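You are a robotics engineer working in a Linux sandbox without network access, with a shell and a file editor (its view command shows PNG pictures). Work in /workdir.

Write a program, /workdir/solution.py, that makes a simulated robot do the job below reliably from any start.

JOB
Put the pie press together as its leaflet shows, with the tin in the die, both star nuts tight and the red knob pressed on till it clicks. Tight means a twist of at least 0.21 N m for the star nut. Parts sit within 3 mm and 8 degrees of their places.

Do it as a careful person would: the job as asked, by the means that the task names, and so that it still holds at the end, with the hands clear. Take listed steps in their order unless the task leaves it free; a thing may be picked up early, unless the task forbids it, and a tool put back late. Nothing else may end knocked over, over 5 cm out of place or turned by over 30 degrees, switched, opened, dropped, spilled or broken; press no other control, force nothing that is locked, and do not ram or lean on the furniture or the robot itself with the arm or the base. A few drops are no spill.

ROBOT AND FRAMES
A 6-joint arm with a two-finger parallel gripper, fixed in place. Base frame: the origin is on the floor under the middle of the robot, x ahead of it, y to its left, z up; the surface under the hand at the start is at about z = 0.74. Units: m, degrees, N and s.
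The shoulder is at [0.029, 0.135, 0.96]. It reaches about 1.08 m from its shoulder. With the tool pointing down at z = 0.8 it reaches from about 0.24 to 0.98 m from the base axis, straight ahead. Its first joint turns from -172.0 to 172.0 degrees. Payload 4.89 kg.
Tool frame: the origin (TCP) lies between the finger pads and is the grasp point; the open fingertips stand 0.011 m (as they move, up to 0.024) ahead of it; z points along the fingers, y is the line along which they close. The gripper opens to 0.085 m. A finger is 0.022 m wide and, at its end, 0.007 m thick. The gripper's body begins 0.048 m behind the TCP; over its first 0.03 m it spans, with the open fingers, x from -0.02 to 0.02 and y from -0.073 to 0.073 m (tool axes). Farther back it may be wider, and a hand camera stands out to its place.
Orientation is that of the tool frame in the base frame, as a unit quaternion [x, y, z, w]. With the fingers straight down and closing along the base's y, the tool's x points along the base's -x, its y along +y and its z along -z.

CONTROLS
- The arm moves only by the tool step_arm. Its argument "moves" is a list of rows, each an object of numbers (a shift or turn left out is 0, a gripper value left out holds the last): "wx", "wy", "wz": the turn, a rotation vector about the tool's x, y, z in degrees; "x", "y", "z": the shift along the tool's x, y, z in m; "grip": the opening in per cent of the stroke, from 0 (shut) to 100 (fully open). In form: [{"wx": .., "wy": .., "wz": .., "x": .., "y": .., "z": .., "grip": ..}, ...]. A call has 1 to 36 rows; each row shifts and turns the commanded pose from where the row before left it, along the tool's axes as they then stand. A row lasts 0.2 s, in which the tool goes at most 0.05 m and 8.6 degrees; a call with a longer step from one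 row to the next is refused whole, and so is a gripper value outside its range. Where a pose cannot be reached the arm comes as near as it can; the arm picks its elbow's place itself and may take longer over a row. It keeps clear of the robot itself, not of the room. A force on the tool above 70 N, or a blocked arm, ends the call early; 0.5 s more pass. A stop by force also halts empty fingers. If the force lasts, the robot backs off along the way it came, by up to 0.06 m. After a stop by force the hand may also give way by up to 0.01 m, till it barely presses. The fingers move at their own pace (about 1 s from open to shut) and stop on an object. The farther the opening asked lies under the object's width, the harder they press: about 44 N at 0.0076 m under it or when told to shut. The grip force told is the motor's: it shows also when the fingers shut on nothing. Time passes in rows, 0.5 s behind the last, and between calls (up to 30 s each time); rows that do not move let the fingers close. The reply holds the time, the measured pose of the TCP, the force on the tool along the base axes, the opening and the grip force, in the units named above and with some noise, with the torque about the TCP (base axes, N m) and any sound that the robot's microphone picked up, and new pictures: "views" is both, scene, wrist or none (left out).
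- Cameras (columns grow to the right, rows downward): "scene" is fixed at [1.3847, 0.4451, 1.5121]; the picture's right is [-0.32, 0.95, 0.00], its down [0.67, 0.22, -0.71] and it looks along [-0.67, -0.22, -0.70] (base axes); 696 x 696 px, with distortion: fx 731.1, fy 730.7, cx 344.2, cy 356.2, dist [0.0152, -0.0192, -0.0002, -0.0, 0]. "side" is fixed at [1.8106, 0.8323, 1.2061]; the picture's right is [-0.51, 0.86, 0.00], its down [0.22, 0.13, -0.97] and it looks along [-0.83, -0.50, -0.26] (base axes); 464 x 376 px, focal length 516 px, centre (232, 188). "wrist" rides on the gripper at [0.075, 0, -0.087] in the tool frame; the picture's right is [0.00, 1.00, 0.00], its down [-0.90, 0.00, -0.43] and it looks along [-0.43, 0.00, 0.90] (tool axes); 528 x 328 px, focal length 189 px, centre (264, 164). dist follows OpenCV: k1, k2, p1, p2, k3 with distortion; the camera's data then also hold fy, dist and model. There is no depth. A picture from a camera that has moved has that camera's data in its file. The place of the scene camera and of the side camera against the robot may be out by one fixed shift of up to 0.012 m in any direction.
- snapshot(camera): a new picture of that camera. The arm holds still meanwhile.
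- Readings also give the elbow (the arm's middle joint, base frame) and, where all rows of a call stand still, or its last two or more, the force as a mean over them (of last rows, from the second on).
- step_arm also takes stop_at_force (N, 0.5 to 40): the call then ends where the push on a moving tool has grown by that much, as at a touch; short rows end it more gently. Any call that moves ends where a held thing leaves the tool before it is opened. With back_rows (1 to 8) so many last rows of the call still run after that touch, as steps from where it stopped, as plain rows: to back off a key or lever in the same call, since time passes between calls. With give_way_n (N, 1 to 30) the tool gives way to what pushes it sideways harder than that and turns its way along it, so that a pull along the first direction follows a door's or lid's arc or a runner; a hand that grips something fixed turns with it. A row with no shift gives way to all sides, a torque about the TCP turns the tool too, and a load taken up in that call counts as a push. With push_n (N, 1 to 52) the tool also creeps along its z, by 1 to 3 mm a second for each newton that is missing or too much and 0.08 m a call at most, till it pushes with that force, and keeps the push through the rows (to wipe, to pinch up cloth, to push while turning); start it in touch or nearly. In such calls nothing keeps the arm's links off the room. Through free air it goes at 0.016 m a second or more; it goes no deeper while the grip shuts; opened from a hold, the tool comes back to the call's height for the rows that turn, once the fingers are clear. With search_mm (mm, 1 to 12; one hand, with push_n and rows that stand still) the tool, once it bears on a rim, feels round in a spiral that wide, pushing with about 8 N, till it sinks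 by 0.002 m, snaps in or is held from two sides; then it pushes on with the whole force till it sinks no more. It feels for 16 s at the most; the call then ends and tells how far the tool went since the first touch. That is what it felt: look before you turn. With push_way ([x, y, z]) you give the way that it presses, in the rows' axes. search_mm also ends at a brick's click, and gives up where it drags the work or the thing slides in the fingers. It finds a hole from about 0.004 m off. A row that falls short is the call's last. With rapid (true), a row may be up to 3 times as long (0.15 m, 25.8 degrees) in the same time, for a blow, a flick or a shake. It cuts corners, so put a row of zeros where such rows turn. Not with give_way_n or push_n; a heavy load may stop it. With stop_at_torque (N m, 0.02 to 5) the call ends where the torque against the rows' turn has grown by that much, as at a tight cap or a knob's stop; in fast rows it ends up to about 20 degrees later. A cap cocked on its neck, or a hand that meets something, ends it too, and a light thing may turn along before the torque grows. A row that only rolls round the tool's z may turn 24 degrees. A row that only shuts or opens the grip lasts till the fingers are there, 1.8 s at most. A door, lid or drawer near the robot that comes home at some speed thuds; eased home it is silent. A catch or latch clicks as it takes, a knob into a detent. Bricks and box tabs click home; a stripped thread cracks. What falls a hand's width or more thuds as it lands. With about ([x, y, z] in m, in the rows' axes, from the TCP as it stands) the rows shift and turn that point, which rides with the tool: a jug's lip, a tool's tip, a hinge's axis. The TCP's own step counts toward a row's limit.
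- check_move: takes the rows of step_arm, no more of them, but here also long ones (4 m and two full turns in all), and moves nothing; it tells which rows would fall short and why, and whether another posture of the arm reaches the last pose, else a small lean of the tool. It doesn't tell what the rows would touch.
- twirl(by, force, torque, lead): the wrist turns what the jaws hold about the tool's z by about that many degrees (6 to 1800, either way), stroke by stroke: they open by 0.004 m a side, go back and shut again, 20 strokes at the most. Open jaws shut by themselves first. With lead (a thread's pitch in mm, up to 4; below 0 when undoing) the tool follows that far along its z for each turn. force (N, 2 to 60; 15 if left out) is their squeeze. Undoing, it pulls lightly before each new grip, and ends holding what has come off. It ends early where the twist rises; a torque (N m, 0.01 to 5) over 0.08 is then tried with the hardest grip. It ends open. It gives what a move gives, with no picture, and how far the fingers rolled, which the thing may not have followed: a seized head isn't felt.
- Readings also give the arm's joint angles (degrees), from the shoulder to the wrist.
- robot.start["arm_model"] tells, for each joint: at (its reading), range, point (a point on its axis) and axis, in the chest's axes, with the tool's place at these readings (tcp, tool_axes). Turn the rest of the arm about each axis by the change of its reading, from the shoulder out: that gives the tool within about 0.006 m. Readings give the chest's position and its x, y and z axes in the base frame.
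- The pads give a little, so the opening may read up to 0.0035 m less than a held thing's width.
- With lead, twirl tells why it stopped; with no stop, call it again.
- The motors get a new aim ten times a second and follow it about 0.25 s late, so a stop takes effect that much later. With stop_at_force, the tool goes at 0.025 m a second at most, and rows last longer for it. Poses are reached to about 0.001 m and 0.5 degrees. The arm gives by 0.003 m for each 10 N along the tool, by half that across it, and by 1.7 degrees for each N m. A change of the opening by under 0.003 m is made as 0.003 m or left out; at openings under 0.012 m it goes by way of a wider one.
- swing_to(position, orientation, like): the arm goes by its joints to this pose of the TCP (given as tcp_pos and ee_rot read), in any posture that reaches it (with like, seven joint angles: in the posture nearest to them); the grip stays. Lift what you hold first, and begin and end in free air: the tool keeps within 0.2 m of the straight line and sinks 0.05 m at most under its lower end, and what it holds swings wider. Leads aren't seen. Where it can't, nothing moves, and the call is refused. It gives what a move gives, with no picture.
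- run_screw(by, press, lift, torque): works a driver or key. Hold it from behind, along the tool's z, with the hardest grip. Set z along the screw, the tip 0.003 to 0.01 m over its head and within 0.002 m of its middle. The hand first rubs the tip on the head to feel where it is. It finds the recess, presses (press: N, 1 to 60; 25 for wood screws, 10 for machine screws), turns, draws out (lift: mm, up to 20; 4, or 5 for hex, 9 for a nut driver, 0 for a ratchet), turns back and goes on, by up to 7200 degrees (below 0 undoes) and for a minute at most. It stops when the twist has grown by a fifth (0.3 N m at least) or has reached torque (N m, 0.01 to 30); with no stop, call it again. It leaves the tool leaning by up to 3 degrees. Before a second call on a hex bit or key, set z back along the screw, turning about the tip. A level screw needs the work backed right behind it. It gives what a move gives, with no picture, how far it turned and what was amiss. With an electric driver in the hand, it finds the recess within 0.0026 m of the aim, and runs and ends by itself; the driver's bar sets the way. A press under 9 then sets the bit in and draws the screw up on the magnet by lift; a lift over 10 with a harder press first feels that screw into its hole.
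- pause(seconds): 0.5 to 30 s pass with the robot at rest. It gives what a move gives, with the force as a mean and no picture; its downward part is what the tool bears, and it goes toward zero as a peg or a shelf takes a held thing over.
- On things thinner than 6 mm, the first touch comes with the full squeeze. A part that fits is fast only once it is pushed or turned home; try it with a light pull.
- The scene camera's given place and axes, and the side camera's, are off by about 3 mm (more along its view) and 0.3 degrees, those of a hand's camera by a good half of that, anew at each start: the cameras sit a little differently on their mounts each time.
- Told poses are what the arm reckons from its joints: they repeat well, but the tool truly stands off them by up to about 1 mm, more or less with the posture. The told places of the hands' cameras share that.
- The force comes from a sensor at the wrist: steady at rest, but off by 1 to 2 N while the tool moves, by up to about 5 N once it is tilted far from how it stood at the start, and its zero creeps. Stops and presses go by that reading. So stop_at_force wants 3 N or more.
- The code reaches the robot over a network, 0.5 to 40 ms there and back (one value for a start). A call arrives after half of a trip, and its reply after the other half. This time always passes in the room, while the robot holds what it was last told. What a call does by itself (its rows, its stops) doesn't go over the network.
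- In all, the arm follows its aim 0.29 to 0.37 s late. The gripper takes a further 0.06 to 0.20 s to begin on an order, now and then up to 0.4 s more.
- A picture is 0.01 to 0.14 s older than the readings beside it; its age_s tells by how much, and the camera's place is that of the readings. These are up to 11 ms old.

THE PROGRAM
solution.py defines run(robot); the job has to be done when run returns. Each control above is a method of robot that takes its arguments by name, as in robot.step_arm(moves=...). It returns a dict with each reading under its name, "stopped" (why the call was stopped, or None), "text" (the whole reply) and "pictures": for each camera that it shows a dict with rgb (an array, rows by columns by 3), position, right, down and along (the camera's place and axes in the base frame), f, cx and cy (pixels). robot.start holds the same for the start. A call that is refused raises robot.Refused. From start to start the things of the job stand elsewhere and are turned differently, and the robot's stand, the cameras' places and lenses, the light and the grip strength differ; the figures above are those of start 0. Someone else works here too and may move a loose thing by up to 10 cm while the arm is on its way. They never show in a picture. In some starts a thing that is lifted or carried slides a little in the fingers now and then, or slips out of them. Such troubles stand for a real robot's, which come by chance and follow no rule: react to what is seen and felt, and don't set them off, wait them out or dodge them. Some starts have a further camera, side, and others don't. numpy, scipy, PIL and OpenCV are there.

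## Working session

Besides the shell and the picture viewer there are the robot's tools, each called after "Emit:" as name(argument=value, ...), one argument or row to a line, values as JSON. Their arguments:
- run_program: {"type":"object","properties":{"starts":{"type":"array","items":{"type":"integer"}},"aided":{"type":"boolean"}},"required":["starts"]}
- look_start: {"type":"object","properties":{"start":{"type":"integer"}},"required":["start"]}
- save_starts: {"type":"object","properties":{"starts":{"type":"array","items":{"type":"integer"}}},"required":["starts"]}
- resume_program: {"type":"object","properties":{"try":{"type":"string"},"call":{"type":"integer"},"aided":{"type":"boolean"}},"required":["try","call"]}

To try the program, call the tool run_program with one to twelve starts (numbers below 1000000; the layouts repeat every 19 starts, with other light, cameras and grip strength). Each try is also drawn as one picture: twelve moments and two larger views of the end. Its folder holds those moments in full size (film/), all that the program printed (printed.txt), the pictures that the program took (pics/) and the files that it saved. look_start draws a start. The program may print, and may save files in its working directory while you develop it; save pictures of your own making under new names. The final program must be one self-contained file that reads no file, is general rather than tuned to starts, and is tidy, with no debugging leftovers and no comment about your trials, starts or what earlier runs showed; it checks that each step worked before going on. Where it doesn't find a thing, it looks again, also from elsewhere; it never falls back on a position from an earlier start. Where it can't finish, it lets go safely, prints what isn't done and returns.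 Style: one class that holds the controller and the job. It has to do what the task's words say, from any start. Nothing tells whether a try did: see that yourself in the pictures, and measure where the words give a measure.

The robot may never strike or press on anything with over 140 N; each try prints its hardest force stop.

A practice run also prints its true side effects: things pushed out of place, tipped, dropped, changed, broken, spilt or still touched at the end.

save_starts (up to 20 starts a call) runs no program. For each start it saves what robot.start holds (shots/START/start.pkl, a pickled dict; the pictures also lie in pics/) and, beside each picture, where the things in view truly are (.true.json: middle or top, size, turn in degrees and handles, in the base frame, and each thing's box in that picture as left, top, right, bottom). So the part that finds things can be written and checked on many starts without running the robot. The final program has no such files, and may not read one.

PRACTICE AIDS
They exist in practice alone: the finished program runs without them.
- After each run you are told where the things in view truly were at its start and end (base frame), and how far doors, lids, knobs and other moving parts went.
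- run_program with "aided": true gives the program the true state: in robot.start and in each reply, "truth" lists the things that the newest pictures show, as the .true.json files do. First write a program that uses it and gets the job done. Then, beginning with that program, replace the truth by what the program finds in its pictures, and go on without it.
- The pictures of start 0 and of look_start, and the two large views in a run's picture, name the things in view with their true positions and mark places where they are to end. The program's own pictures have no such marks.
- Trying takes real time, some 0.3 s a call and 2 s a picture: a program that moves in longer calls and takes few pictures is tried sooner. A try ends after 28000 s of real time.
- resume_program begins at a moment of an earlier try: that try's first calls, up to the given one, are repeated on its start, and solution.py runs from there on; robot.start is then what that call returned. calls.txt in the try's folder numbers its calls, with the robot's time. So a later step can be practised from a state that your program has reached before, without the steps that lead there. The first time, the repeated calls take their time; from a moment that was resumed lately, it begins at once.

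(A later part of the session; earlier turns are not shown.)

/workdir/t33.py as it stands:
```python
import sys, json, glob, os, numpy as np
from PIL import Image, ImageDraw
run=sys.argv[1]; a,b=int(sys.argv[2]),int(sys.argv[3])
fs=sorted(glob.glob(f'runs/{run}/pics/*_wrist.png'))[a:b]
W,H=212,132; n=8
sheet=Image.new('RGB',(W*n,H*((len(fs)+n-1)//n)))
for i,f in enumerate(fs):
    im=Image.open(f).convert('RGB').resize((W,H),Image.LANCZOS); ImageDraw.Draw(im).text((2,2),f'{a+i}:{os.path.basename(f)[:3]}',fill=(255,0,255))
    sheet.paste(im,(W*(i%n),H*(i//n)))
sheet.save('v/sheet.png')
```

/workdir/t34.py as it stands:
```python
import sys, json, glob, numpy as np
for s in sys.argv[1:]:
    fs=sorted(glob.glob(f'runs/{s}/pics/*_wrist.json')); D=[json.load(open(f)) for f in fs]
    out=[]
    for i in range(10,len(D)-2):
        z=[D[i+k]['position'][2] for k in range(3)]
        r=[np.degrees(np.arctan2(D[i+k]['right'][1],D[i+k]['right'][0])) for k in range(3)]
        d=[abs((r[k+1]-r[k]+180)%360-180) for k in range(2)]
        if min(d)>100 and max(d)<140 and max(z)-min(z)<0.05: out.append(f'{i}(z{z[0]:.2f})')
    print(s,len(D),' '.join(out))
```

View /workdir/v/sh0.png

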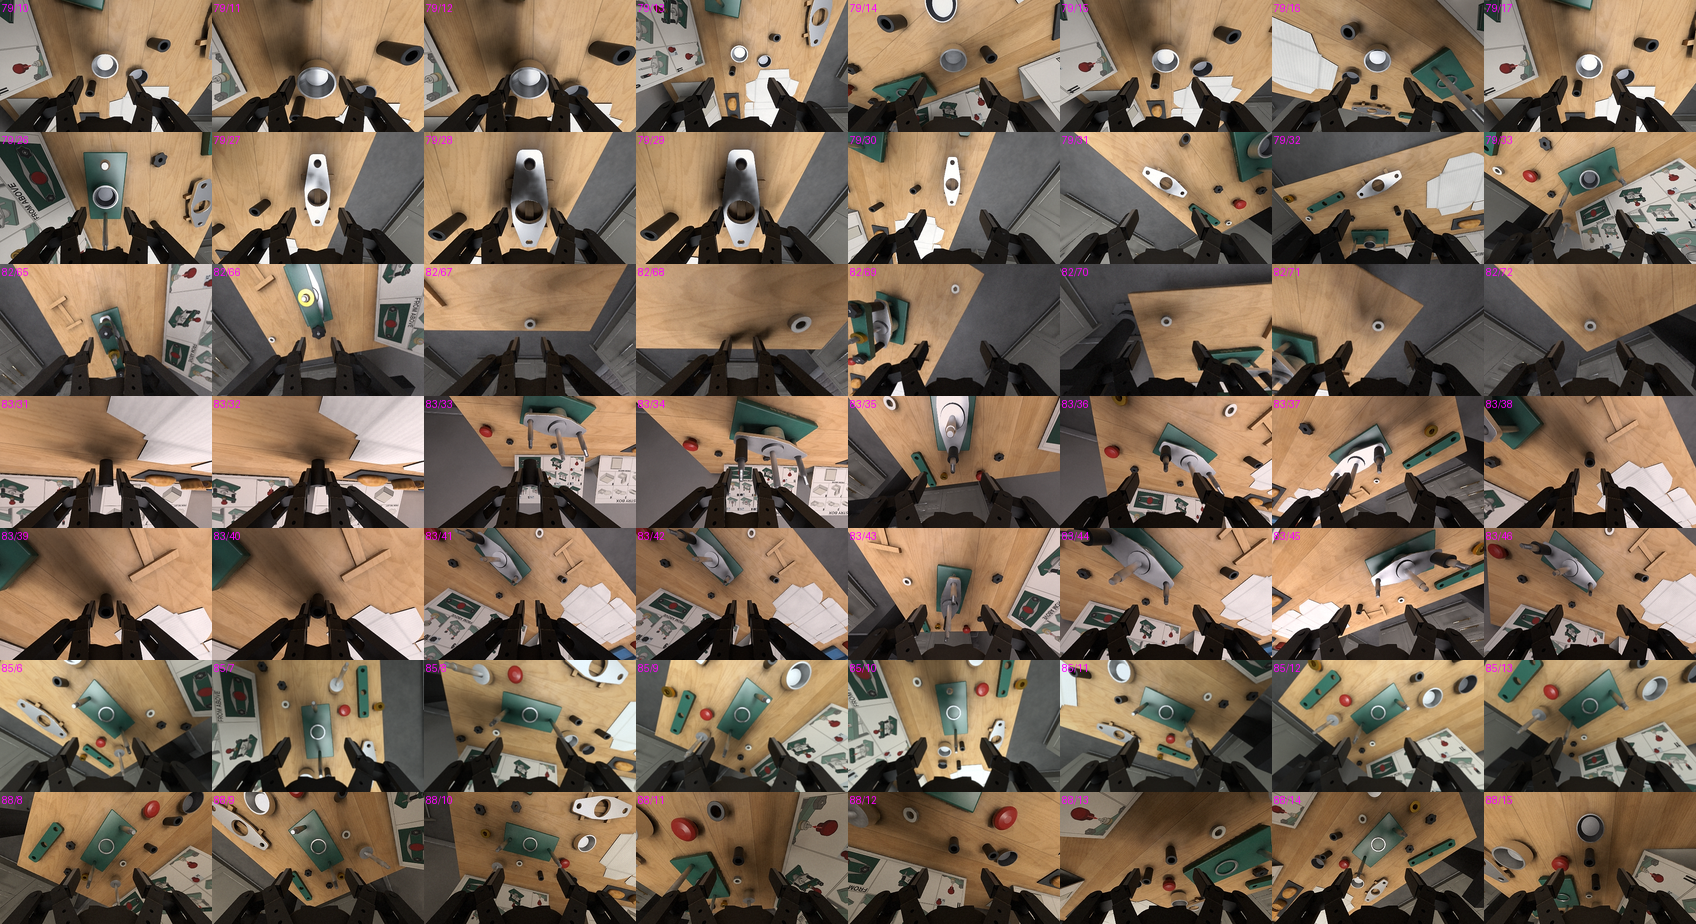

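View /workdir/v/sh1.png

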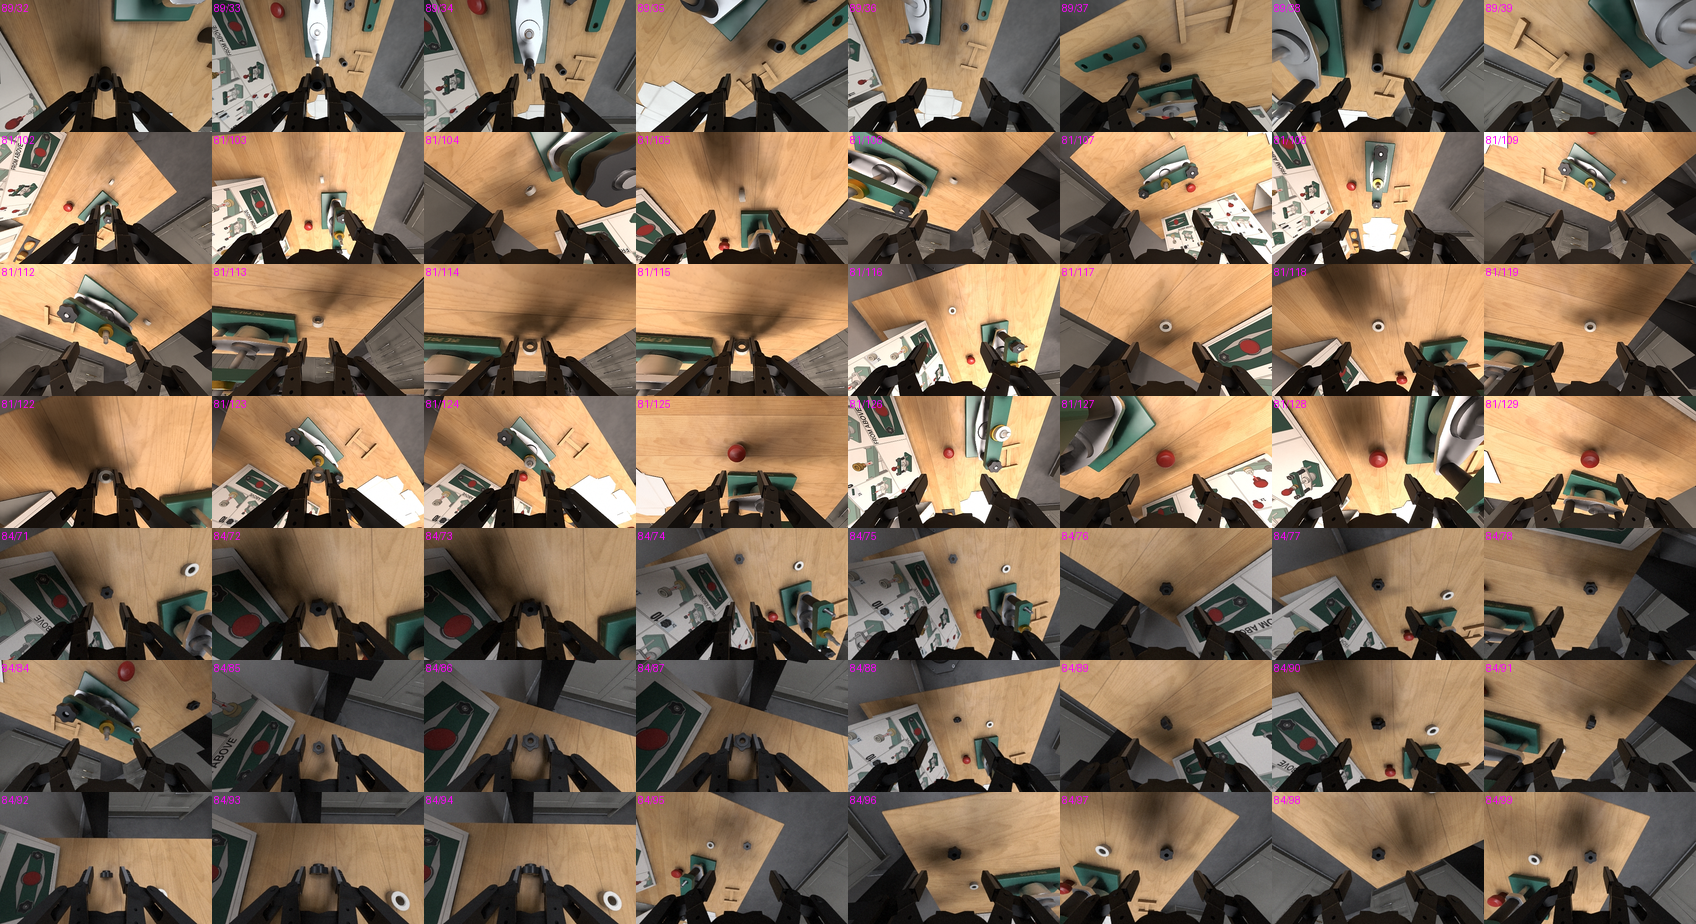

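```bash
cd /workdir; md5sum solution.py
```

```text
a94313140a93554f3a9dbf5966af3126  solution.py
```

Emit:
run_program(
  starts=[90,91,92,93,94,95,96,98,100,102,103,108],
)

```text
start 90: the program ran to its end; ended at 704 s after 364 calls; force stops 0; side effects: none; picture: runs/027_start90/film.png
truly, at the start (base frame, m): pie press base middle [0.684, 0.126, 0.81], turned -11.0 degrees; bottom die middle [0.976, -0.006, 0.758], turned 93.0 degrees; party pie tin middle [0.867, 0.074, 0.751], turned -61.0 degrees; crimping plate middle [0.775, 0.273, 0.756], turned 161.0 degrees; top punch middle [0.376, -0.016, 0.802], turned 60.0 degrees; crosshead middle [0.473, 0.227, 0.748], turned 73.0 degrees; guide bush middle [0.612, 0.253, 0.751], turned -84.0 degrees; stop collar middle [0.367, 0.154, 0.746], turned 94.0 degrees; spacer sleeve middle [0.901, 0.18, 0.761], turned 126.0 degrees; spacer sleeve middle [0.595, -0.009, 0.761], turned -41.0 degrees; star nut middle [0.446, 0.046, 0.748], turned -30.0 degrees; star nut middle [0.554, 0.248, 0.748], turned 146.0 degrees; palm knob middle [0.524, 0.072, 0.757], turned 13.0 degrees; plate rest middle [0.775, 0.273, 0.746], turned 161.0 degrees; pie press leaflet middle [0.644, -0.162, 0.873], turned -174.0 degrees
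truly, at the end (base frame, m): pie press base middle [0.684, 0.126, 0.81], turned -11.0 degrees; bottom die middle [0.684, 0.126, 0.777], turned 172.0 degrees; party pie tin middle [0.684, 0.126, 0.784], turned -75.0 degrees; crimping plate middle [0.684, 0.126, 0.799], turned 169.0 degrees; top punch middle [0.685, 0.127, 0.837], turned 124.0 degrees; crosshead middle [0.684, 0.127, 0.854], turned -11.0 degrees; guide bush middle [0.685, 0.127, 0.861], turned -22.0 degrees; stop collar middle [0.684, 0.127, 0.878], turned 97.0 degrees; spacer sleeve middle [0.614, 0.141, 0.824], turned 128.0 degrees; spacer sleeve middle [0.755, 0.112, 0.824], turned -22.0 degrees; star nut middle [0.613, 0.14, 0.87], turned -52.0 degrees; star nut middle [0.755, 0.112, 0.87], turned 76.0 degrees; palm knob middle [0.685, 0.127, 0.904], turned 32.0 degrees; plate rest middle [0.775, 0.273, 0.746], turned 161.0 degrees; pie press leaflet middle [0.644, -0.162, 0.873], turned -174.0 degrees; white pastry box lid flap middle [0.962, 0.185, 0.741], turned to 0.0 degrees (shut 90.0, open 0.0)
truly, parts that move: white pastry box lid flap turns from 90 (shut) to 0 (open) degrees: 0 at the start, 0 to 0 on the way, 0 at the end; white pastry box lid turns from 90 (shut) to 0 (open) degrees: 0 at the start, 0 to 0 on the way, 0 at the end; white pastry box left lid wing turns from 90 (shut) to 0 (open) degrees: 0 at the start, 0 to 0 on the way, 0 at the end; white pastry box right lid wing turns from 90 (shut) to 0 (open) degrees: 0 at the start, 0 to 0 on the way, 0 at the end
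The pie press is put together: both nuts bore 0.35 N m or more, and the knob clicked.

start 91: the program ran to its end; ended at 735 s after 364 calls; force stops 0; side effects: none; picture: runs/027_start91/film.png
truly, at the start (base frame, m): pie press base middle [0.686, 0.171, 0.81], turned 175.0 degrees; bottom die middle [0.912, 0.231, 0.758], turned 136.0 degrees; party pie tin middle [0.961, 0.097, 0.751], turned 22.0 degrees; crimping plate middle [0.821, 0.347, 0.756], turned 166.0 degrees; top punch middle [0.532, 0.215, 0.802], turned -54.0 degrees; crosshead middle [0.576, 0.346, 0.748], turned 177.0 degrees; guide bush middle [0.493, 0.04, 0.751], turned 60.0 degrees; stop collar middle [0.76, 0.005, 0.746], turned 103.0 degrees; spacer sleeve middle [0.831, 0.234, 0.761], turned -68.0 degrees; spacer sleeve middle [0.84, 0.157, 0.761], turned 31.0 degrees; star nut middle [0.501, 0.132, 0.748], turned 38.0 degrees; star nut middle [0.603, 0.264, 0.748], turned 81.0 degrees; palm knob middle [0.687, 0.063, 0.757], turned 123.0 degrees
truly, at the end (base frame, m): pie press base middle [0.686, 0.17, 0.81], turned 175.0 degrees; bottom die middle [0.687, 0.17, 0.777], turned 176.0 degrees; party pie tin middle [0.688, 0.17, 0.784], turned 17.0 degrees; crimping plate middle [0.687, 0.171, 0.799], turned 175.0 degrees; top punch middle [0.687, 0.171, 0.837], turned -59.0 degrees; crosshead middle [0.686, 0.17, 0.854], turned 175.0 degrees; guide bush middle [0.687, 0.171, 0.861], turned 158.0 degrees; stop collar middle [0.687, 0.171, 0.878], turned 82.0 degrees; spacer sleeve middle [0.615, 0.177, 0.824], turned -60.0 degrees; spacer sleeve middle [0.758, 0.164, 0.824], turned 11.0 degrees; star nut middle [0.758, 0.164, 0.87], turned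 10.0 degrees; star nut middle [0.615, 0.177, 0.87], turned 117.0 degrees; palm knob middle [0.687, 0.171, 0.904], turned 133.0 degrees; plate rest middle [0.821, 0.346, 0.746], turned 166.0 degrees; pie press leaflet middle [0.729, -0.139, 0.873], turned 176.0 degrees; white pastry box lid flap middle [1.012, 0.235, 0.741], turned to 0.0 degrees (shut 90.0, open 0.0)
truly, parts that move: white pastry box lid flap turns from 90 (shut) to 0 (open) degrees: 0 at the start, 0 to 0 on the way, 0 at the end; white pastry box lid turns from 90 (shut) to 0 (open) degrees: 0 at the start, 0 to 0 on the way, 0 at the end; white pastry box left lid wing turns from 90 (shut) to 0 (open) degrees: 0 at the start, 0 to 0 on the way, 0 at the end; white pastry box right lid wing turns from 90 (shut) to 0 (open) degrees: 0 at the start, 0 to 0 on the way, 0 at the end
The pie press is put together: both nuts bore 0.35 N m or more, and the knob clicked.

start 92: the program ran to its end; ended at 726 s after 374 calls; force stops 0; side effects: none; picture: runs/027_start92/film.png
truly, at the start (base frame, m): pie press base middle [0.616, 0.123, 0.81], turned -92.0 degrees; bottom die middle [0.842, 0.155, 0.758], turned -103.0 degrees; party pie tin middle [0.764, -0.012, 0.751], turned -18.0 degrees; crimping plate middle [0.723, 0.308, 0.756], turned -178.0 degrees; top punch middle [0.584, -0.04, 0.802], turned -65.0 degrees; crosshead middle [0.524, 0.286, 0.748], turned 166.0 degrees; guide bush middle [0.73, 0.187, 0.751], turned 24.0 degrees; stop collar middle [0.469, 0.084, 0.746], turned 38.0 degrees; spacer sleeve middle [0.95, -0.051, 0.761], turned 101.0 degrees; spacer sleeve middle [0.756, 0.131, 0.761], turned -93.0 degrees; star nut middle [0.504,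 0.186, 0.748], turned -25.0 degrees; star nut middle [0.442, -0.021, 0.748], turned 30.0 degrees; palm knob middle [0.807, 0.081, 0.757], turned 90.0 degrees; pie press leaflet middle [0.684, -0.193, 0.873], turned 176.0 degrees; plate rest middle [0.723, 0.308, 0.746], turned -178.0 degrees
truly, at the end (base frame, m): pie press base middle [0.616, 0.123, 0.81], turned -92.0 degrees; bottom die middle [0.617, 0.123, 0.777], turned -60.0 degrees; party pie tin middle [0.617, 0.123, 0.784], turned 40.0 degrees; crimping plate middle [0.616, 0.123, 0.799], turned -92.0 degrees; top punch middle [0.616, 0.123, 0.837], turned -53.0 degrees; crosshead middle [0.616, 0.123, 0.854], turned -92.0 degrees; guide bush middle [0.616, 0.123, 0.861], turned 70.0 degrees; stop collar middle [0.616, 0.123, 0.878], turned 53.0 degrees; spacer sleeve middle [0.618, 0.195, 0.824], turned 143.0 degrees; spacer sleeve middle [0.614, 0.052, 0.824], turned -140.0 degrees; star nut middle [0.618, 0.195, 0.87], turned -53.0 degrees; star nut middle [0.614, 0.051, 0.87], turned 6.0 degrees; palm knob middle [0.616, 0.123, 0.904], turned 88.0 degrees; plate rest middle [0.723, 0.308, 0.746], turned -178.0 degrees; pie press leaflet middle [0.684, -0.193, 0.873], turned 176.0 degrees
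truly, parts that move: white pastry box lid flap turns from 90 (shut) to 0 (open) degrees: 0 at the start, 0 to 0 on the way, 0 at the end; white pastry box lid turns from 90 (shut) to 0 (open) degrees: 0 at the start, 0 to 0 on the way, 0 at the end; white pastry box right lid wing turns from 90 (shut) to 0 (open) degrees: 0 at the start, 0 to 0 on the way, 0 at the end; white pastry box left lid wing turns from 90 (shut) to 0 (open) degrees: 0 at the start, 0 to 0 on the way, 0 at the end
The pie press is put together: both nuts bore 0.38 N m or more, and the knob clicked.

start 93: the program ran to its end; ended at 877 s after 412 calls; force stops 0; side effects: none; picture: runs/027_start93/film.png
truly, at the start (base frame, m): pie press base middle [0.742, 0.171, 0.81], turned 179.0 degrees; bottom die middle [0.968, 0.268, 0.758], turned 16.0 degrees; party pie tin middle [0.781, 0.06, 0.751], turned -56.0 degrees; crimping plate middle [0.799, 0.354, 0.756], turned -175.0 degrees; top punch middle [0.685, 0.056, 0.802], turned -146.0 degrees; crosshead middle [0.585, 0.247, 0.748], turned -93.0 degrees; guide bush middle [0.517, 0.303, 0.751], turned 107.0 degrees; stop collar middle [0.516, 0.188, 0.746], turned -149.0 degrees; spacer sleeve middle [0.828, 0.277, 0.761], turned 160.0 degrees; spacer sleeve middle [0.954, 0.086, 0.761], turned -148.0 degrees; star nut middle [0.673, 0.284, 0.748], turned -167.0 degrees; star nut middle [0.589, 0.075, 0.748], turned -154.0 degrees; palm knob middle [0.9, 0.084, 0.757], turned 96.0 degrees; pie press leaflet middle [0.813, -0.109, 0.873], turned -179.0 degrees
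truly, at the end (base frame, m): pie press base middle [0.742, 0.171, 0.81], turned 179.0 degrees; bottom die middle [0.742, 0.171, 0.777], turned 57.0 degrees; party pie tin middle [0.742, 0.171, 0.784], turned -27.0 degrees; crimping plate middle [0.742, 0.171, 0.799], turned 180.0 degrees; top punch middle [0.742, 0.171, 0.837], turned -147.0 degrees; crosshead middle [0.742, 0.171, 0.854], turned 180.0 degrees; guide bush middle [0.743, 0.171, 0.861], turned 152.0 degrees; stop collar middle [0.743, 0.171, 0.878], turned 165.0 degrees; spacer sleeve middle [0.67, 0.171, 0.824], turned 144.0 degrees; spacer sleeve middle [0.814, 0.171, 0.824], turned -147.0 degrees; star nut middle [0.814, 0.17, 0.87], turned 155.0 degrees; star nut middle [0.67, 0.172, 0.87], turned 165.0 degrees; palm knob middle [0.742, 0.171, 0.904], turned 96.0 degrees; plate rest middle [0.799, 0.354, 0.746], turned -175.0 degrees; pie press leaflet middle [0.813, -0.109, 0.873], turned -179.0 degrees; white pastry box lid flap middle [1.062, 0.235, 0.741], turned to 0.0 degrees (shut 90.0, open 0.0)
truly, parts that move: white pastry box lid flap turns from 90 (shut) to 0 (open) degrees: 0 at the start, 0 to 0 on the way, 0 at the end; white pastry box lid turns from 90 (shut) to 0 (open) degrees: 0 at the start, 0 to 0 on the way, 0 at the end; white pastry box right lid wing turns from 90 (shut) to 0 (open) degrees: 0 at the start, 0 to 0 on the way, 0 at the end; white pastry box left lid wing turns from 90 (shut) to 0 (open) degrees: 0 at the start, 0 to 0 on the way, 0 at the end
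The pie press is put together: both nuts bore 0.35 N m or more, and the knob clicked.

start 94: the program ran to its end; ended at 730 s after 373 calls; force stops 0; side effects: none; picture: runs/027_start94/film.png
truly, at the start (base frame, m): pie press base middle [0.611, 0.106, 0.81], turned 179.0 degrees; bottom die middle [0.871, 0.157, 0.758], turned 82.0 degrees; party pie tin middle [0.947, -0.051, 0.751], turned -5.0 degrees; crimping plate middle [0.806, 0.298, 0.756], turned 166.0 degrees; top punch middle [0.794, 0.082, 0.802], turned 74.0 degrees; crosshead middle [0.506, 0.29, 0.748], turned 180.0 degrees; guide bush middle [0.525, 0.341, 0.751], turned 161.0 degrees; stop collar middle [0.559, 0.205, 0.746], turned 99.0 degrees; spacer sleeve middle [0.792, -0.009, 0.761], turned 88.0 degrees; spacer sleeve middle [0.745, 0.171, 0.761], turned 50.0 degrees; star nut middle [0.498, 0.227, 0.748], turned 70.0 degrees; star nut middle [0.437, 0.097, 0.748], turned -65.0 degrees; palm knob middle [0.475, 0.009, 0.757], turned 36.0 degrees
truly, at the end (base frame, m): pie press base middle [0.611, 0.106, 0.81], turned 179.0 degrees; bottom die middle [0.612, 0.106, 0.777], turned 36.0 degrees; party pie tin middle [0.612, 0.106, 0.784], turned 70.0 degrees; crimping plate middle [0.612, 0.106, 0.799], turned 179.0 degrees; top punch middle [0.612, 0.107, 0.837], turned 73.0 degrees; crosshead middle [0.611, 0.106, 0.854], turned 179.0 degrees; guide bush middle [0.612, 0.106, 0.861], turned 72.0 degrees; stop collar middle [0.611, 0.107, 0.878], turned 144.0 degrees; spacer sleeve middle [0.683, 0.105, 0.824], turned 105.0 degrees; spacer sleeve middle [0.54, 0.107, 0.824], turned 49.0 degrees; star nut middle [0.683, 0.105, 0.87], turned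 35.0 degrees; star nut middle [0.539, 0.108, 0.87], turned -108.0 degrees; palm knob middle [0.612, 0.106, 0.904], turned 50.0 degrees; pie press leaflet middle [0.638, -0.166, 0.873], turned -179.0 degrees; plate rest middle [0.806, 0.298, 0.746], turned 166.0 degrees
truly, parts that move: white pastry box lid flap turns from 90 (shut) to 0 (open) degrees: 0 at the start, 0 to 0 on the way, 0 at the end; white pastry box lid turns from 90 (shut) to 0 (open) degrees: 0 at the start, 0 to 0 on the way, 0 at the end; white pastry box left lid wing turns from 90 (shut) to 0 (open) degrees: 0 at the start, 0 to 0 on the way, 0 at the end; white pastry box right lid wing turns from 90 (shut) to 0 (open) degrees: 0 at the start, 0 to 0 on the way, 0 at the end
The pie press is put together: both nuts bore 0.35 N m or more, and the knob clicked.

start 95: the program ran to its end; ended at 401 s after 97 calls; force stops 0; side effects: none; picture: runs/027_start95/film.png
truly, at the start (base frame, m): pie press base middle [0.721, 0.183, 0.81], turned 180.0 degrees; bottom die middle [0.892, 0.14, 0.758], turned 63.0 degrees; party pie tin middle [1.021, 0.079, 0.751], turned -23.0 degrees; crimping plate middle [0.933, 0.305, 0.756], turned 169.0 degrees; top punch middle [0.651, 0.037, 0.802], turned -112.0 degrees; crosshead middle [0.646, 0.37, 0.748], turned -177.0 degrees; guide bush middle [0.508, 0.004, 0.751], turned 119.0 degrees; stop collar middle [0.581, 0.269, 0.746], turned -45.0 degrees; spacer sleeve middle [0.93, 0.057, 0.761], turned 63.0 degrees; spacer sleeve middle [0.959, 0.219, 0.761], turned -143.0 degrees; star nut middle [0.797, 0.293, 0.748], turned 10.0 degrees; star nut middle [0.514, 0.214, 0.748], turned 7.0 degrees; palm knob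 middle [0.787, 0.029, 0.757], turned -135.0 degrees
truly, at the end (base frame, m): pie press base middle [0.721, 0.183, 0.81], turned 180.0 degrees; bottom die middle [0.907, 0.235, 0.758], turned -86.0 degrees; party pie tin middle [1.021, 0.079, 0.751], turned -23.0 degrees; crimping plate middle [0.933, 0.305, 0.756], turned 169.0 degrees; top punch middle [0.651, 0.037, 0.802], turned -112.0 degrees; crosshead middle [0.646, 0.37, 0.748], turned -177.0 degrees; guide bush middle [0.508, 0.004, 0.751], turned 119.0 degrees; stop collar middle [0.581, 0.269, 0.746], turned -45.0 degrees; spacer sleeve middle [0.93, 0.057, 0.761], turned 63.0 degrees; spacer sleeve middle [0.959, 0.219, 0.761], turned -143.0 degrees; star nut middle [0.797, 0.293, 0.748], turned 10.0 degrees; star nut middle [0.514, 0.214, 0.748], turned 7.0 degrees; palm knob middle [0.787, 0.029, 0.757], turned -135.0 degrees; plate rest middle [0.933, 0.305, 0.746], turned 169.0 degrees; pie press leaflet middle [0.773, -0.127, 0.873], turned 179.0 degrees; white pastry box lid flap middle [1.062, 0.235, 0.741], turned to 0.0 degrees (shut 90.0, open 0.0)
truly, parts that move: white pastry box lid flap turns from 90 (shut) to 0 (open) degrees: 0 at the start, 0 to 0 on the way, 0 at the end; white pastry box lid turns from 90 (shut) to 0 (open) degrees: 0 at the start, 0 to 0 on the way, 0 at the end; white pastry box left lid wing turns from 90 (shut) to 0 (open) degrees: 0 at the start, 0 to 0 on the way, 0 at the end; white pastry box right lid wing turns from 90 (shut) to 0 (open) degrees: 0 at the start, 0 to 0 on the way, 0 at the end
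Stopped: the die was not found. Not done: fit the die, fit the tin, fit the plate, fit the punch, fit the sleeve, fit the sleeve, fit the crosshead, fit the bush, fit the nut, fit the nut, fit the collar, fit the knob, tighten the nuts, press the knob home.

start 96: the program ran to its end; ended at 756 s after 389 calls; force stops 0; side effects: none; picture: runs/027_start96/film.png
truly, at the start (base frame, m): pie press base middle [0.669, 0.185, 0.81], turned -177.0 degrees; bottom die middle [0.645, 0.053, 0.758], turned 78.0 degrees; party pie tin middle [0.848, 0.04, 0.751], turned 79.0 degrees; crimping plate middle [0.802, 0.312, 0.756], turned -170.0 degrees; top punch middle [0.457, 0.044, 0.802], turned -55.0 degrees; crosshead middle [0.581, 0.341, 0.748], turned 179.0 degrees; guide bush middle [0.712, 0.393, 0.751], turned 150.0 degrees; stop collar middle [0.561, 0.092, 0.746], turned 132.0 degrees; spacer sleeve middle [0.806, 0.107, 0.761], turned -48.0 degrees; spacer sleeve middle [0.871, 0.135, 0.761], turned -65.0 degrees; star nut middle [0.437, 0.376, 0.748], turned -127.0 degrees; star nut middle [0.512, 0.23, 0.748], turned 70.0 degrees; palm knob middle [0.634, 0.283, 0.757], turned 105.0 degrees
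truly, at the end (base frame, m): pie press base middle [0.669, 0.185, 0.81], turned -177.0 degrees; bottom die middle [0.669, 0.185, 0.777], turned 141.0 degrees; party pie tin middle [0.67, 0.185, 0.784], turned 81.0 degrees; crimping plate middle [0.669, 0.185, 0.799], turned -177.0 degrees; top punch middle [0.669, 0.184, 0.837], turned -36.0 degrees; crosshead middle [0.669, 0.184, 0.854], turned -177.0 degrees; guide bush middle [0.669, 0.185, 0.861], turned 61.0 degrees; stop collar middle [0.669, 0.185, 0.878], turned 72.0 degrees; spacer sleeve middle [0.597, 0.181, 0.824], turned -44.0 degrees; spacer sleeve middle [0.74, 0.189, 0.824], turned -64.0 degrees; star nut middle [0.74, 0.189, 0.87], turned 155.0 degrees; star nut middle [0.597, 0.181, 0.87], turned -2.0 degrees; palm knob middle [0.669, 0.184, 0.904], turned 153.0 degrees; plate rest middle [0.802, 0.312, 0.746], turned -170.0 degrees; pie press leaflet middle [0.713, -0.124, 0.873], turned 178.0 degrees
truly, parts that move: white pastry box lid flap turns from 90 (shut) to 0 (open) degrees: 0 at the start, 0 to 0 on the way, 0 at the end; white pastry box lid turns from 90 (shut) to 0 (open) degrees: 0 at the start, 0 to 0 on the way, 0 at the end; white pastry box right lid wing turns from 90 (shut) to 0 (open) degrees: 0 at the start, 0 to 0 on the way, 0 at the end; white pastry box left lid wing turns from 90 (shut) to 0 (open) degrees: 0 at the start, 0 to 0 on the way, 0 at the end
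The pie press is put together: both nuts bore 0.37 N m or more, and the knob clicked.

start 98: the program ran to its end; ended at 770 s after 384 calls; force stops 0; side effects: none; picture: runs/027_start98/film.png
truly, at the start (base frame, m): pie press base middle [0.696, 0.067, 0.81], turned -13.0 degrees; bottom die middle [0.906, 0.098, 0.758], turned 95.0 degrees; party pie tin middle [0.944, 0.184, 0.751], turned -45.0 degrees; crimping plate middle [0.807, 0.338, 0.756], turned -168.0 degrees; top punch middle [0.457, -0.065, 0.802], turned -74.0 degrees; crosshead middle [0.576, 0.314, 0.748], turned -169.0 degrees; guide bush middle [0.449, 0.369, 0.751], turned -10.0 degrees; stop collar middle [0.454, 0.259, 0.746], turned 115.0 degrees; spacer sleeve middle [0.859, 0.209, 0.761], turned 140.0 degrees; spacer sleeve middle [0.978, 0.059, 0.761], turned -62.0 degrees; star nut middle [0.525, 0.094, 0.748], turned 64.0 degrees; star nut middle [0.648, 0.21, 0.748], turned -133.0 degrees; palm knob middle [0.537, 0.183, 0.757], turned -163.0 degrees; pie press leaflet middle [0.739, -0.141, 0.873], turned 178.0 degrees
truly, at the end (base frame, m): pie press base middle [0.696, 0.067, 0.81], turned -13.0 degrees; bottom die middle [0.696, 0.068, 0.777], turned 130.0 degrees; party pie tin middle [0.696, 0.068, 0.784], turned -58.0 degrees; crimping plate middle [0.695, 0.067, 0.799], turned 167.0 degrees; top punch middle [0.696, 0.068, 0.837], turned -57.0 degrees; crosshead middle [0.696, 0.068, 0.854], turned 167.0 degrees; guide bush middle [0.696, 0.068, 0.861], turned -159.0 degrees; stop collar middle [0.697, 0.067, 0.878], turned 102.0 degrees; spacer sleeve middle [0.765, 0.051, 0.824], turned 131.0 degrees; spacer sleeve middle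 [0.626, 0.083, 0.824], turned -61.0 degrees; star nut middle [0.626, 0.083, 0.87], turned 36.0 degrees; star nut middle [0.766, 0.051, 0.87], turned 175.0 degrees; palm knob middle [0.696, 0.068, 0.904], turned -176.0 degrees; pie press leaflet middle [0.739, -0.141, 0.873], turned 178.0 degrees; plate rest middle [0.807, 0.338, 0.746], turned -168.0 degrees
truly, parts that move: white pastry box lid flap turns from 90 (shut) to 0 (open) degrees: 0 at the start, 0 to 0 on the way, 0 at the end; white pastry box left lid wing turns from 90 (shut) to 0 (open) degrees: 0 at the start, 0 to 0 on the way, 0 at the end; white pastry box lid turns from 90 (shut) to 0 (open) degrees: 0 at the start, 0 to 0 on the way, 0 at the end; white pastry box right lid wing turns from 90 (shut) to 0 (open) degrees: 0 at the start, 0 to 0 on the way, 0 at the end
The pie press is put together: both nuts bore 0.38 N m or more, and the knob clicked.

start 100: the program ran to its end; ended at 771 s after 382 calls; force stops 0; side effects: none; picture: runs/027_start100/film.png
truly, at the start (base frame, m): pie press base middle [0.7, 0.156, 0.81], turned 178.0 degrees; bottom die middle [0.977, -0.04, 0.758], turned 63.0 degrees; party pie tin middle [0.874, -0.014, 0.751], turned 19.0 degrees; crimping plate middle [0.814, 0.275, 0.756], turned -172.0 degrees; top punch middle [0.502, 0.143, 0.802], turned 174.0 degrees; crosshead middle [0.597, 0.275, 0.748], turned -15.0 degrees; guide bush middle [0.52, -0.002, 0.751], turned 163.0 degrees; stop collar middle [0.561, 0.097, 0.746], turned 15.0 degrees; spacer sleeve middle [0.919, 0.2, 0.761], turned 8.0 degrees; spacer sleeve middle [0.879, 0.151, 0.761], turned -159.0 degrees; star nut middle [0.468, -0.052, 0.748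], turned -85.0 degrees; star nut middle [0.424, 0.039, 0.748], turned 38.0 degrees; palm knob middle [0.752, 0.061, 0.757], turned 6.0 degrees; plate rest middle [0.814, 0.275, 0.746], turned -172.0 degrees
truly, at the end (base frame, m): pie press base middle [0.7, 0.156, 0.81], turned 178.0 degrees; bottom die middle [0.7, 0.156, 0.777], turned 104.0 degrees; party pie tin middle [0.7, 0.155, 0.784], turned 31.0 degrees; crimping plate middle [0.7, 0.155, 0.799], turned 178.0 degrees; top punch middle [0.701, 0.155, 0.837], turned 172.0 degrees; crosshead middle [0.7, 0.156, 0.854], turned -2.0 degrees; guide bush middle [0.701, 0.156, 0.861], turned 87.0 degrees; stop collar middle [0.701, 0.156, 0.878], turned 28.0 degrees; spacer sleeve middle [0.771, 0.152, 0.824], turned 6.0 degrees; spacer sleeve middle [0.628, 0.158, 0.824], turned 169.0 degrees; star nut middle [0.628, 0.158, 0.87], turned -111.0 degrees; star nut middle [0.772, 0.153, 0.87], turned 22.0 degrees; palm knob middle [0.701, 0.155, 0.904], turned -72.0 degrees; plate rest middle [0.815, 0.275, 0.746], turned -172.0 degrees; pie press leaflet middle [0.741, -0.192, 0.873], turned 180.0 degrees; white pastry box lid flap middle [1.012, 0.185, 0.741], turned to 0.0 degrees (shut 90.0, open 0.0)
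truly, parts that move: white pastry box lid flap turns from 90 (shut) to 0 (open) degrees: 0 at the start, 0 to 0 on the way, 0 at the end; white pastry box lid turns from 90 (shut) to 0 (open) degrees: 0 at the start, 0 to 0 on the way, 0 at the end; white pastry box left lid wing turns from 90 (shut) to 0 (open) degrees: 0 at the start, 0 to 0 on the way, 0 at the end; white pastry box right lid wing turns from 90 (shut) to 0 (open) degrees: 0 at the start, 0 to 0 on the way, 0 at the end
The pie press is put together: both nuts bore 0.35 N m or more, and the knob clicked.

start 102: the program ran to its end; ended at 812 s after 406 calls; force stops 0; side effects: none; picture: runs/027_start102/film.png
truly, at the start (base frame, m): pie press base middle [0.477, -0.617, 0.81], turned -11.0 degrees; bottom die middle [0.615, -0.756, 0.758], turned -154.0 degrees; party pie tin middle [0.654, -0.659, 0.751], turned 73.0 degrees; crimping plate middle [0.668, -0.467, 0.756], turned 167.0 degrees; top punch middle [0.255, -0.78, 0.802], turned -13.0 degrees; crosshead middle [0.307, -0.471, 0.748], turned -179.0 degrees; guide bush middle [0.277, -0.538, 0.751], turned 146.0 degrees; stop collar middle [0.528, -0.478, 0.746], turned 179.0 degrees; spacer sleeve middle [0.812, -0.713, 0.761], turned -17.0 degrees; spacer sleeve middle [0.704, -0.57, 0.761], turned -97.0 degrees; star nut middle [0.326, -0.747, 0.748], turned 61.0 degrees; star nut middle [0.529, -0.765, 0.748], turned -55.0 degrees; palm knob middle [0.256, -0.684, 0.757], turned 63.0 degrees
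truly, at the end (base frame, m): pie press base middle [0.477, -0.616, 0.81], turned -11.0 degrees; bottom die middle [0.477, -0.616, 0.777], turned -151.0 degrees; party pie tin middle [0.477, -0.616, 0.784], turned 61.0 degrees; crimping plate middle [0.477, -0.616, 0.799], turned 169.0 degrees; top punch middle [0.478, -0.617, 0.837], turned 5.0 degrees; crosshead middle [0.477, -0.616, 0.854], turned 169.0 degrees; guide bush middle [0.478, -0.617, 0.861], turned 117.0 degrees; stop collar middle [0.477, -0.617, 0.878], turned 166.0 degrees; spacer sleeve middle [0.406, -0.602, 0.824], turned -27.0 degrees; spacer sleeve middle [0.548, -0.631, 0.824], turned -107.0 degrees; star nut middle [0.406, -0.602, 0.87], turned 13.0 degrees; star nut middle [0.548, -0.63, 0.87], turned -75.0 degrees; palm knob middle [0.478, -0.617, 0.904], turned 81.0 degrees; plate rest middle [0.668, -0.467, 0.746], turned 167.0 degrees; pie press leaflet middle [0.546, -0.955, 0.873], turned -177.0 degrees; white pastry box lid flap middle [0.812, -0.565, 0.741], turned to 0.0 degrees (shut 90.0, open 0.0)
truly, parts that move: white pastry box lid flap turns from 90 (shut) to 0 (open) degrees: 0 at the start, 0 to 0 on the way, 0 at the end; white pastry box left lid wing turns from 90 (shut) to 0 (open) degrees: 0 at the start, 0 to 0 on the way, 0 at the end; white pastry box right lid wing turns from 90 (shut) to 0 (open) degrees: 0 at the start, 0 to 0 on the way, 0 at the end; white pastry box lid turns from 90 (shut) to 0 (open) degrees: 0 at the start, 0 to 0 on the way, 0 at the end
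The pie press is put together: both nuts bore 0.46 N m or more, and the knob clicked.

start 103: the program ran to its end; ended at 724 s after 373 calls; force stops 0; side effects: none; picture: runs/027_start103/film.png
truly, at the start (base frame, m): pie press base middle [0.713, 0.184, 0.81], turned -177.0 degrees; bottom die middle [0.999, 0.014, 0.758], turned 155.0 degrees; party pie tin middle [0.885, 0.218, 0.751], turned -158.0 degrees; crimping plate middle [0.796, 0.346, 0.756], turned -169.0 degrees; top punch middle [0.703, 0.022, 0.802], turned 3.0 degrees; crosshead middle [0.544, 0.374, 0.748], turned 171.0 degrees; guide bush middle [0.464, 0.089, 0.751], turned -57.0 degrees; stop collar middle [0.558, 0.195, 0.746], turned 84.0 degrees; spacer sleeve middle [0.559, 0.079, 0.761], turned 46.0 degrees; spacer sleeve middle [0.787, 0.068, 0.761], turned 135.0 degrees; star nut middle [0.439, 0.289, 0.748], turned -87.0 degrees; star nut middle [0.552, 0.012, 0.748], turned 146.0 degrees; palm knob middle [0.726, 0.085, 0.757], turned -73.0 degrees; pie press leaflet middle [0.653, -0.141, 0.873], turned -175.0 degrees
truly, at the end (base frame, m): pie press base middle [0.713, 0.184, 0.81], turned -177.0 degrees; bottom die middle [0.713, 0.184, 0.777], turned -128.0 degrees; party pie tin middle [0.713, 0.184, 0.784], turned -143.0 degrees; crimping plate middle [0.714, 0.184, 0.799], turned -177.0 degrees; top punch middle [0.714, 0.184, 0.837], turned 20.0 degrees; crosshead middle [0.713, 0.184, 0.854], turned -177.0 degrees; guide bush middle [0.714, 0.184, 0.861], turned 1.0 degrees; stop collar middle [0.714, 0.184, 0.878], turned 129.0 degrees; spacer sleeve middle [0.642, 0.18, 0.824], turned 46.0 degrees; spacer sleeve middle [0.785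, 0.187, 0.824], turned 140.0 degrees; star nut middle [0.785, 0.187, 0.87], turned 71.0 degrees; star nut middle [0.641, 0.181, 0.87], turned 114.0 degrees; palm knob middle [0.714, 0.184, 0.904], turned -115.0 degrees; plate rest middle [0.796, 0.346, 0.746], turned -169.0 degrees; pie press leaflet middle [0.653, -0.141, 0.873], turned -175.0 degrees; white pastry box lid flap middle [1.012, 0.235, 0.741], turned to 0.0 degrees (shut 90.0, open 0.0)
truly, parts that move: white pastry box lid flap turns from 90 (shut) to 0 (open) degrees: 0 at the start, 0 to 0 on the way, 0 at the end; white pastry box lid turns from 90 (shut) to 0 (open) degrees: 0 at the start, 0 to 0 on the way, 0 at the end; white pastry box left lid wing turns from 90 (shut) to 0 (open) degrees: 0 at the start, 0 to 0 on the way, 0 at the end; white pastry box right lid wing turns from 90 (shut) to 0 (open) degrees: 0 at the start, 0 to 0 on the way, 0 at the end
The pie press is put together: both nuts bore 0.35 N m or more, and the knob clicked.

start 108: the program ran to its end; ended at 856 s after 421 calls; force stops 0; side effects: none; picture: runs/027_start108/film.png
truly, at the start (base frame, m): pie press base middle [0.68, 0.125, 0.81], turned 180.0 degrees; bottom die middle [0.835, 0.145, 0.758], turned -130.0 degrees; party pie tin middle [0.747, 0.002, 0.751], turned 96.0 degrees; crimping plate middle [0.805, 0.303, 0.756], turned 173.0 degrees; top punch middle [0.516, 0.17, 0.802], turned 112.0 degrees; crosshead middle [0.593, 0.301, 0.748], turned -180.0 degrees; guide bush middle [0.509, -0.04, 0.751], turned 180.0 degrees; stop collar middle [0.517, 0.046, 0.746], turned -33.0 degrees; spacer sleeve middle [0.861, 0.064, 0.761], turned 154.0 degrees; spacer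 sleeve middle [0.793, 0.227, 0.761], turned -86.0 degrees; star nut middle [0.605, 0.225, 0.748], turned 128.0 degrees; star nut middle [0.44, 0.115, 0.748], turned -154.0 degrees; palm knob middle [0.622, 0.002, 0.757], turned 160.0 degrees; pie press leaflet middle [0.79, -0.194, 0.873], turned -177.0 degrees
truly, at the end (base frame, m): pie press base middle [0.68, 0.125, 0.81], turned 180.0 degrees; bottom die middle [0.68, 0.125, 0.777], turned -146.0 degrees; party pie tin middle [0.681, 0.125, 0.784], turned 101.0 degrees; crimping plate middle [0.681, 0.125, 0.799], turned 180.0 degrees; top punch middle [0.681, 0.124, 0.837], turned 112.0 degrees; crosshead middle [0.68, 0.124, 0.854], turned 180.0 degrees; guide bush middle [0.681, 0.124, 0.861], turned -76.0 degrees; stop collar middle [0.681, 0.125, 0.878], turned -19.0 degrees; spacer sleeve middle [0.609, 0.125, 0.824], turned 153.0 degrees; spacer sleeve middle [0.752, 0.125, 0.824], turned -131.0 degrees; star nut middle [0.752, 0.125, 0.87], turned 66.0 degrees; star nut middle [0.608, 0.125, 0.87], turned -50.0 degrees; palm knob middle [0.681, 0.124, 0.904], turned 175.0 degrees; plate rest middle [0.805, 0.303, 0.746], turned 173.0 degrees; pie press leaflet middle [0.79, -0.194, 0.873], turned -177.0 degrees; white pastry box lid flap middle [1.012, 0.185, 0.741], turned to 0.0 degrees (shut 90.0, open 0.0)
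truly, parts that move: white pastry box lid flap turns from 90 (shut) to 0 (open) degrees: 0 at the start, 0 to 0 on the way, 0 at the end; white pastry box lid turns from 90 (shut) to 0 (open) degrees: 0 at the start, 0 to 0 on the way, 0 at the end; white pastry box left lid wing turns from 90 (shut) to 0 (open) degrees: 0 at the start, 0 to 0 on the way, 0 at the end; white pastry box right lid wing turns from 90 (shut) to 0 (open) degrees: 0 at the start, 0 to 0 on the way, 0 at the end
The pie press is put together: both nuts bore 0.35 N m or more, and the knob clicked.
```

```bash
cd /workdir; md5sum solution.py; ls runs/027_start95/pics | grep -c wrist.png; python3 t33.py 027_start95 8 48
```

```text
a94313140a93554f3a9dbf5966af3126  solution.py
47
```

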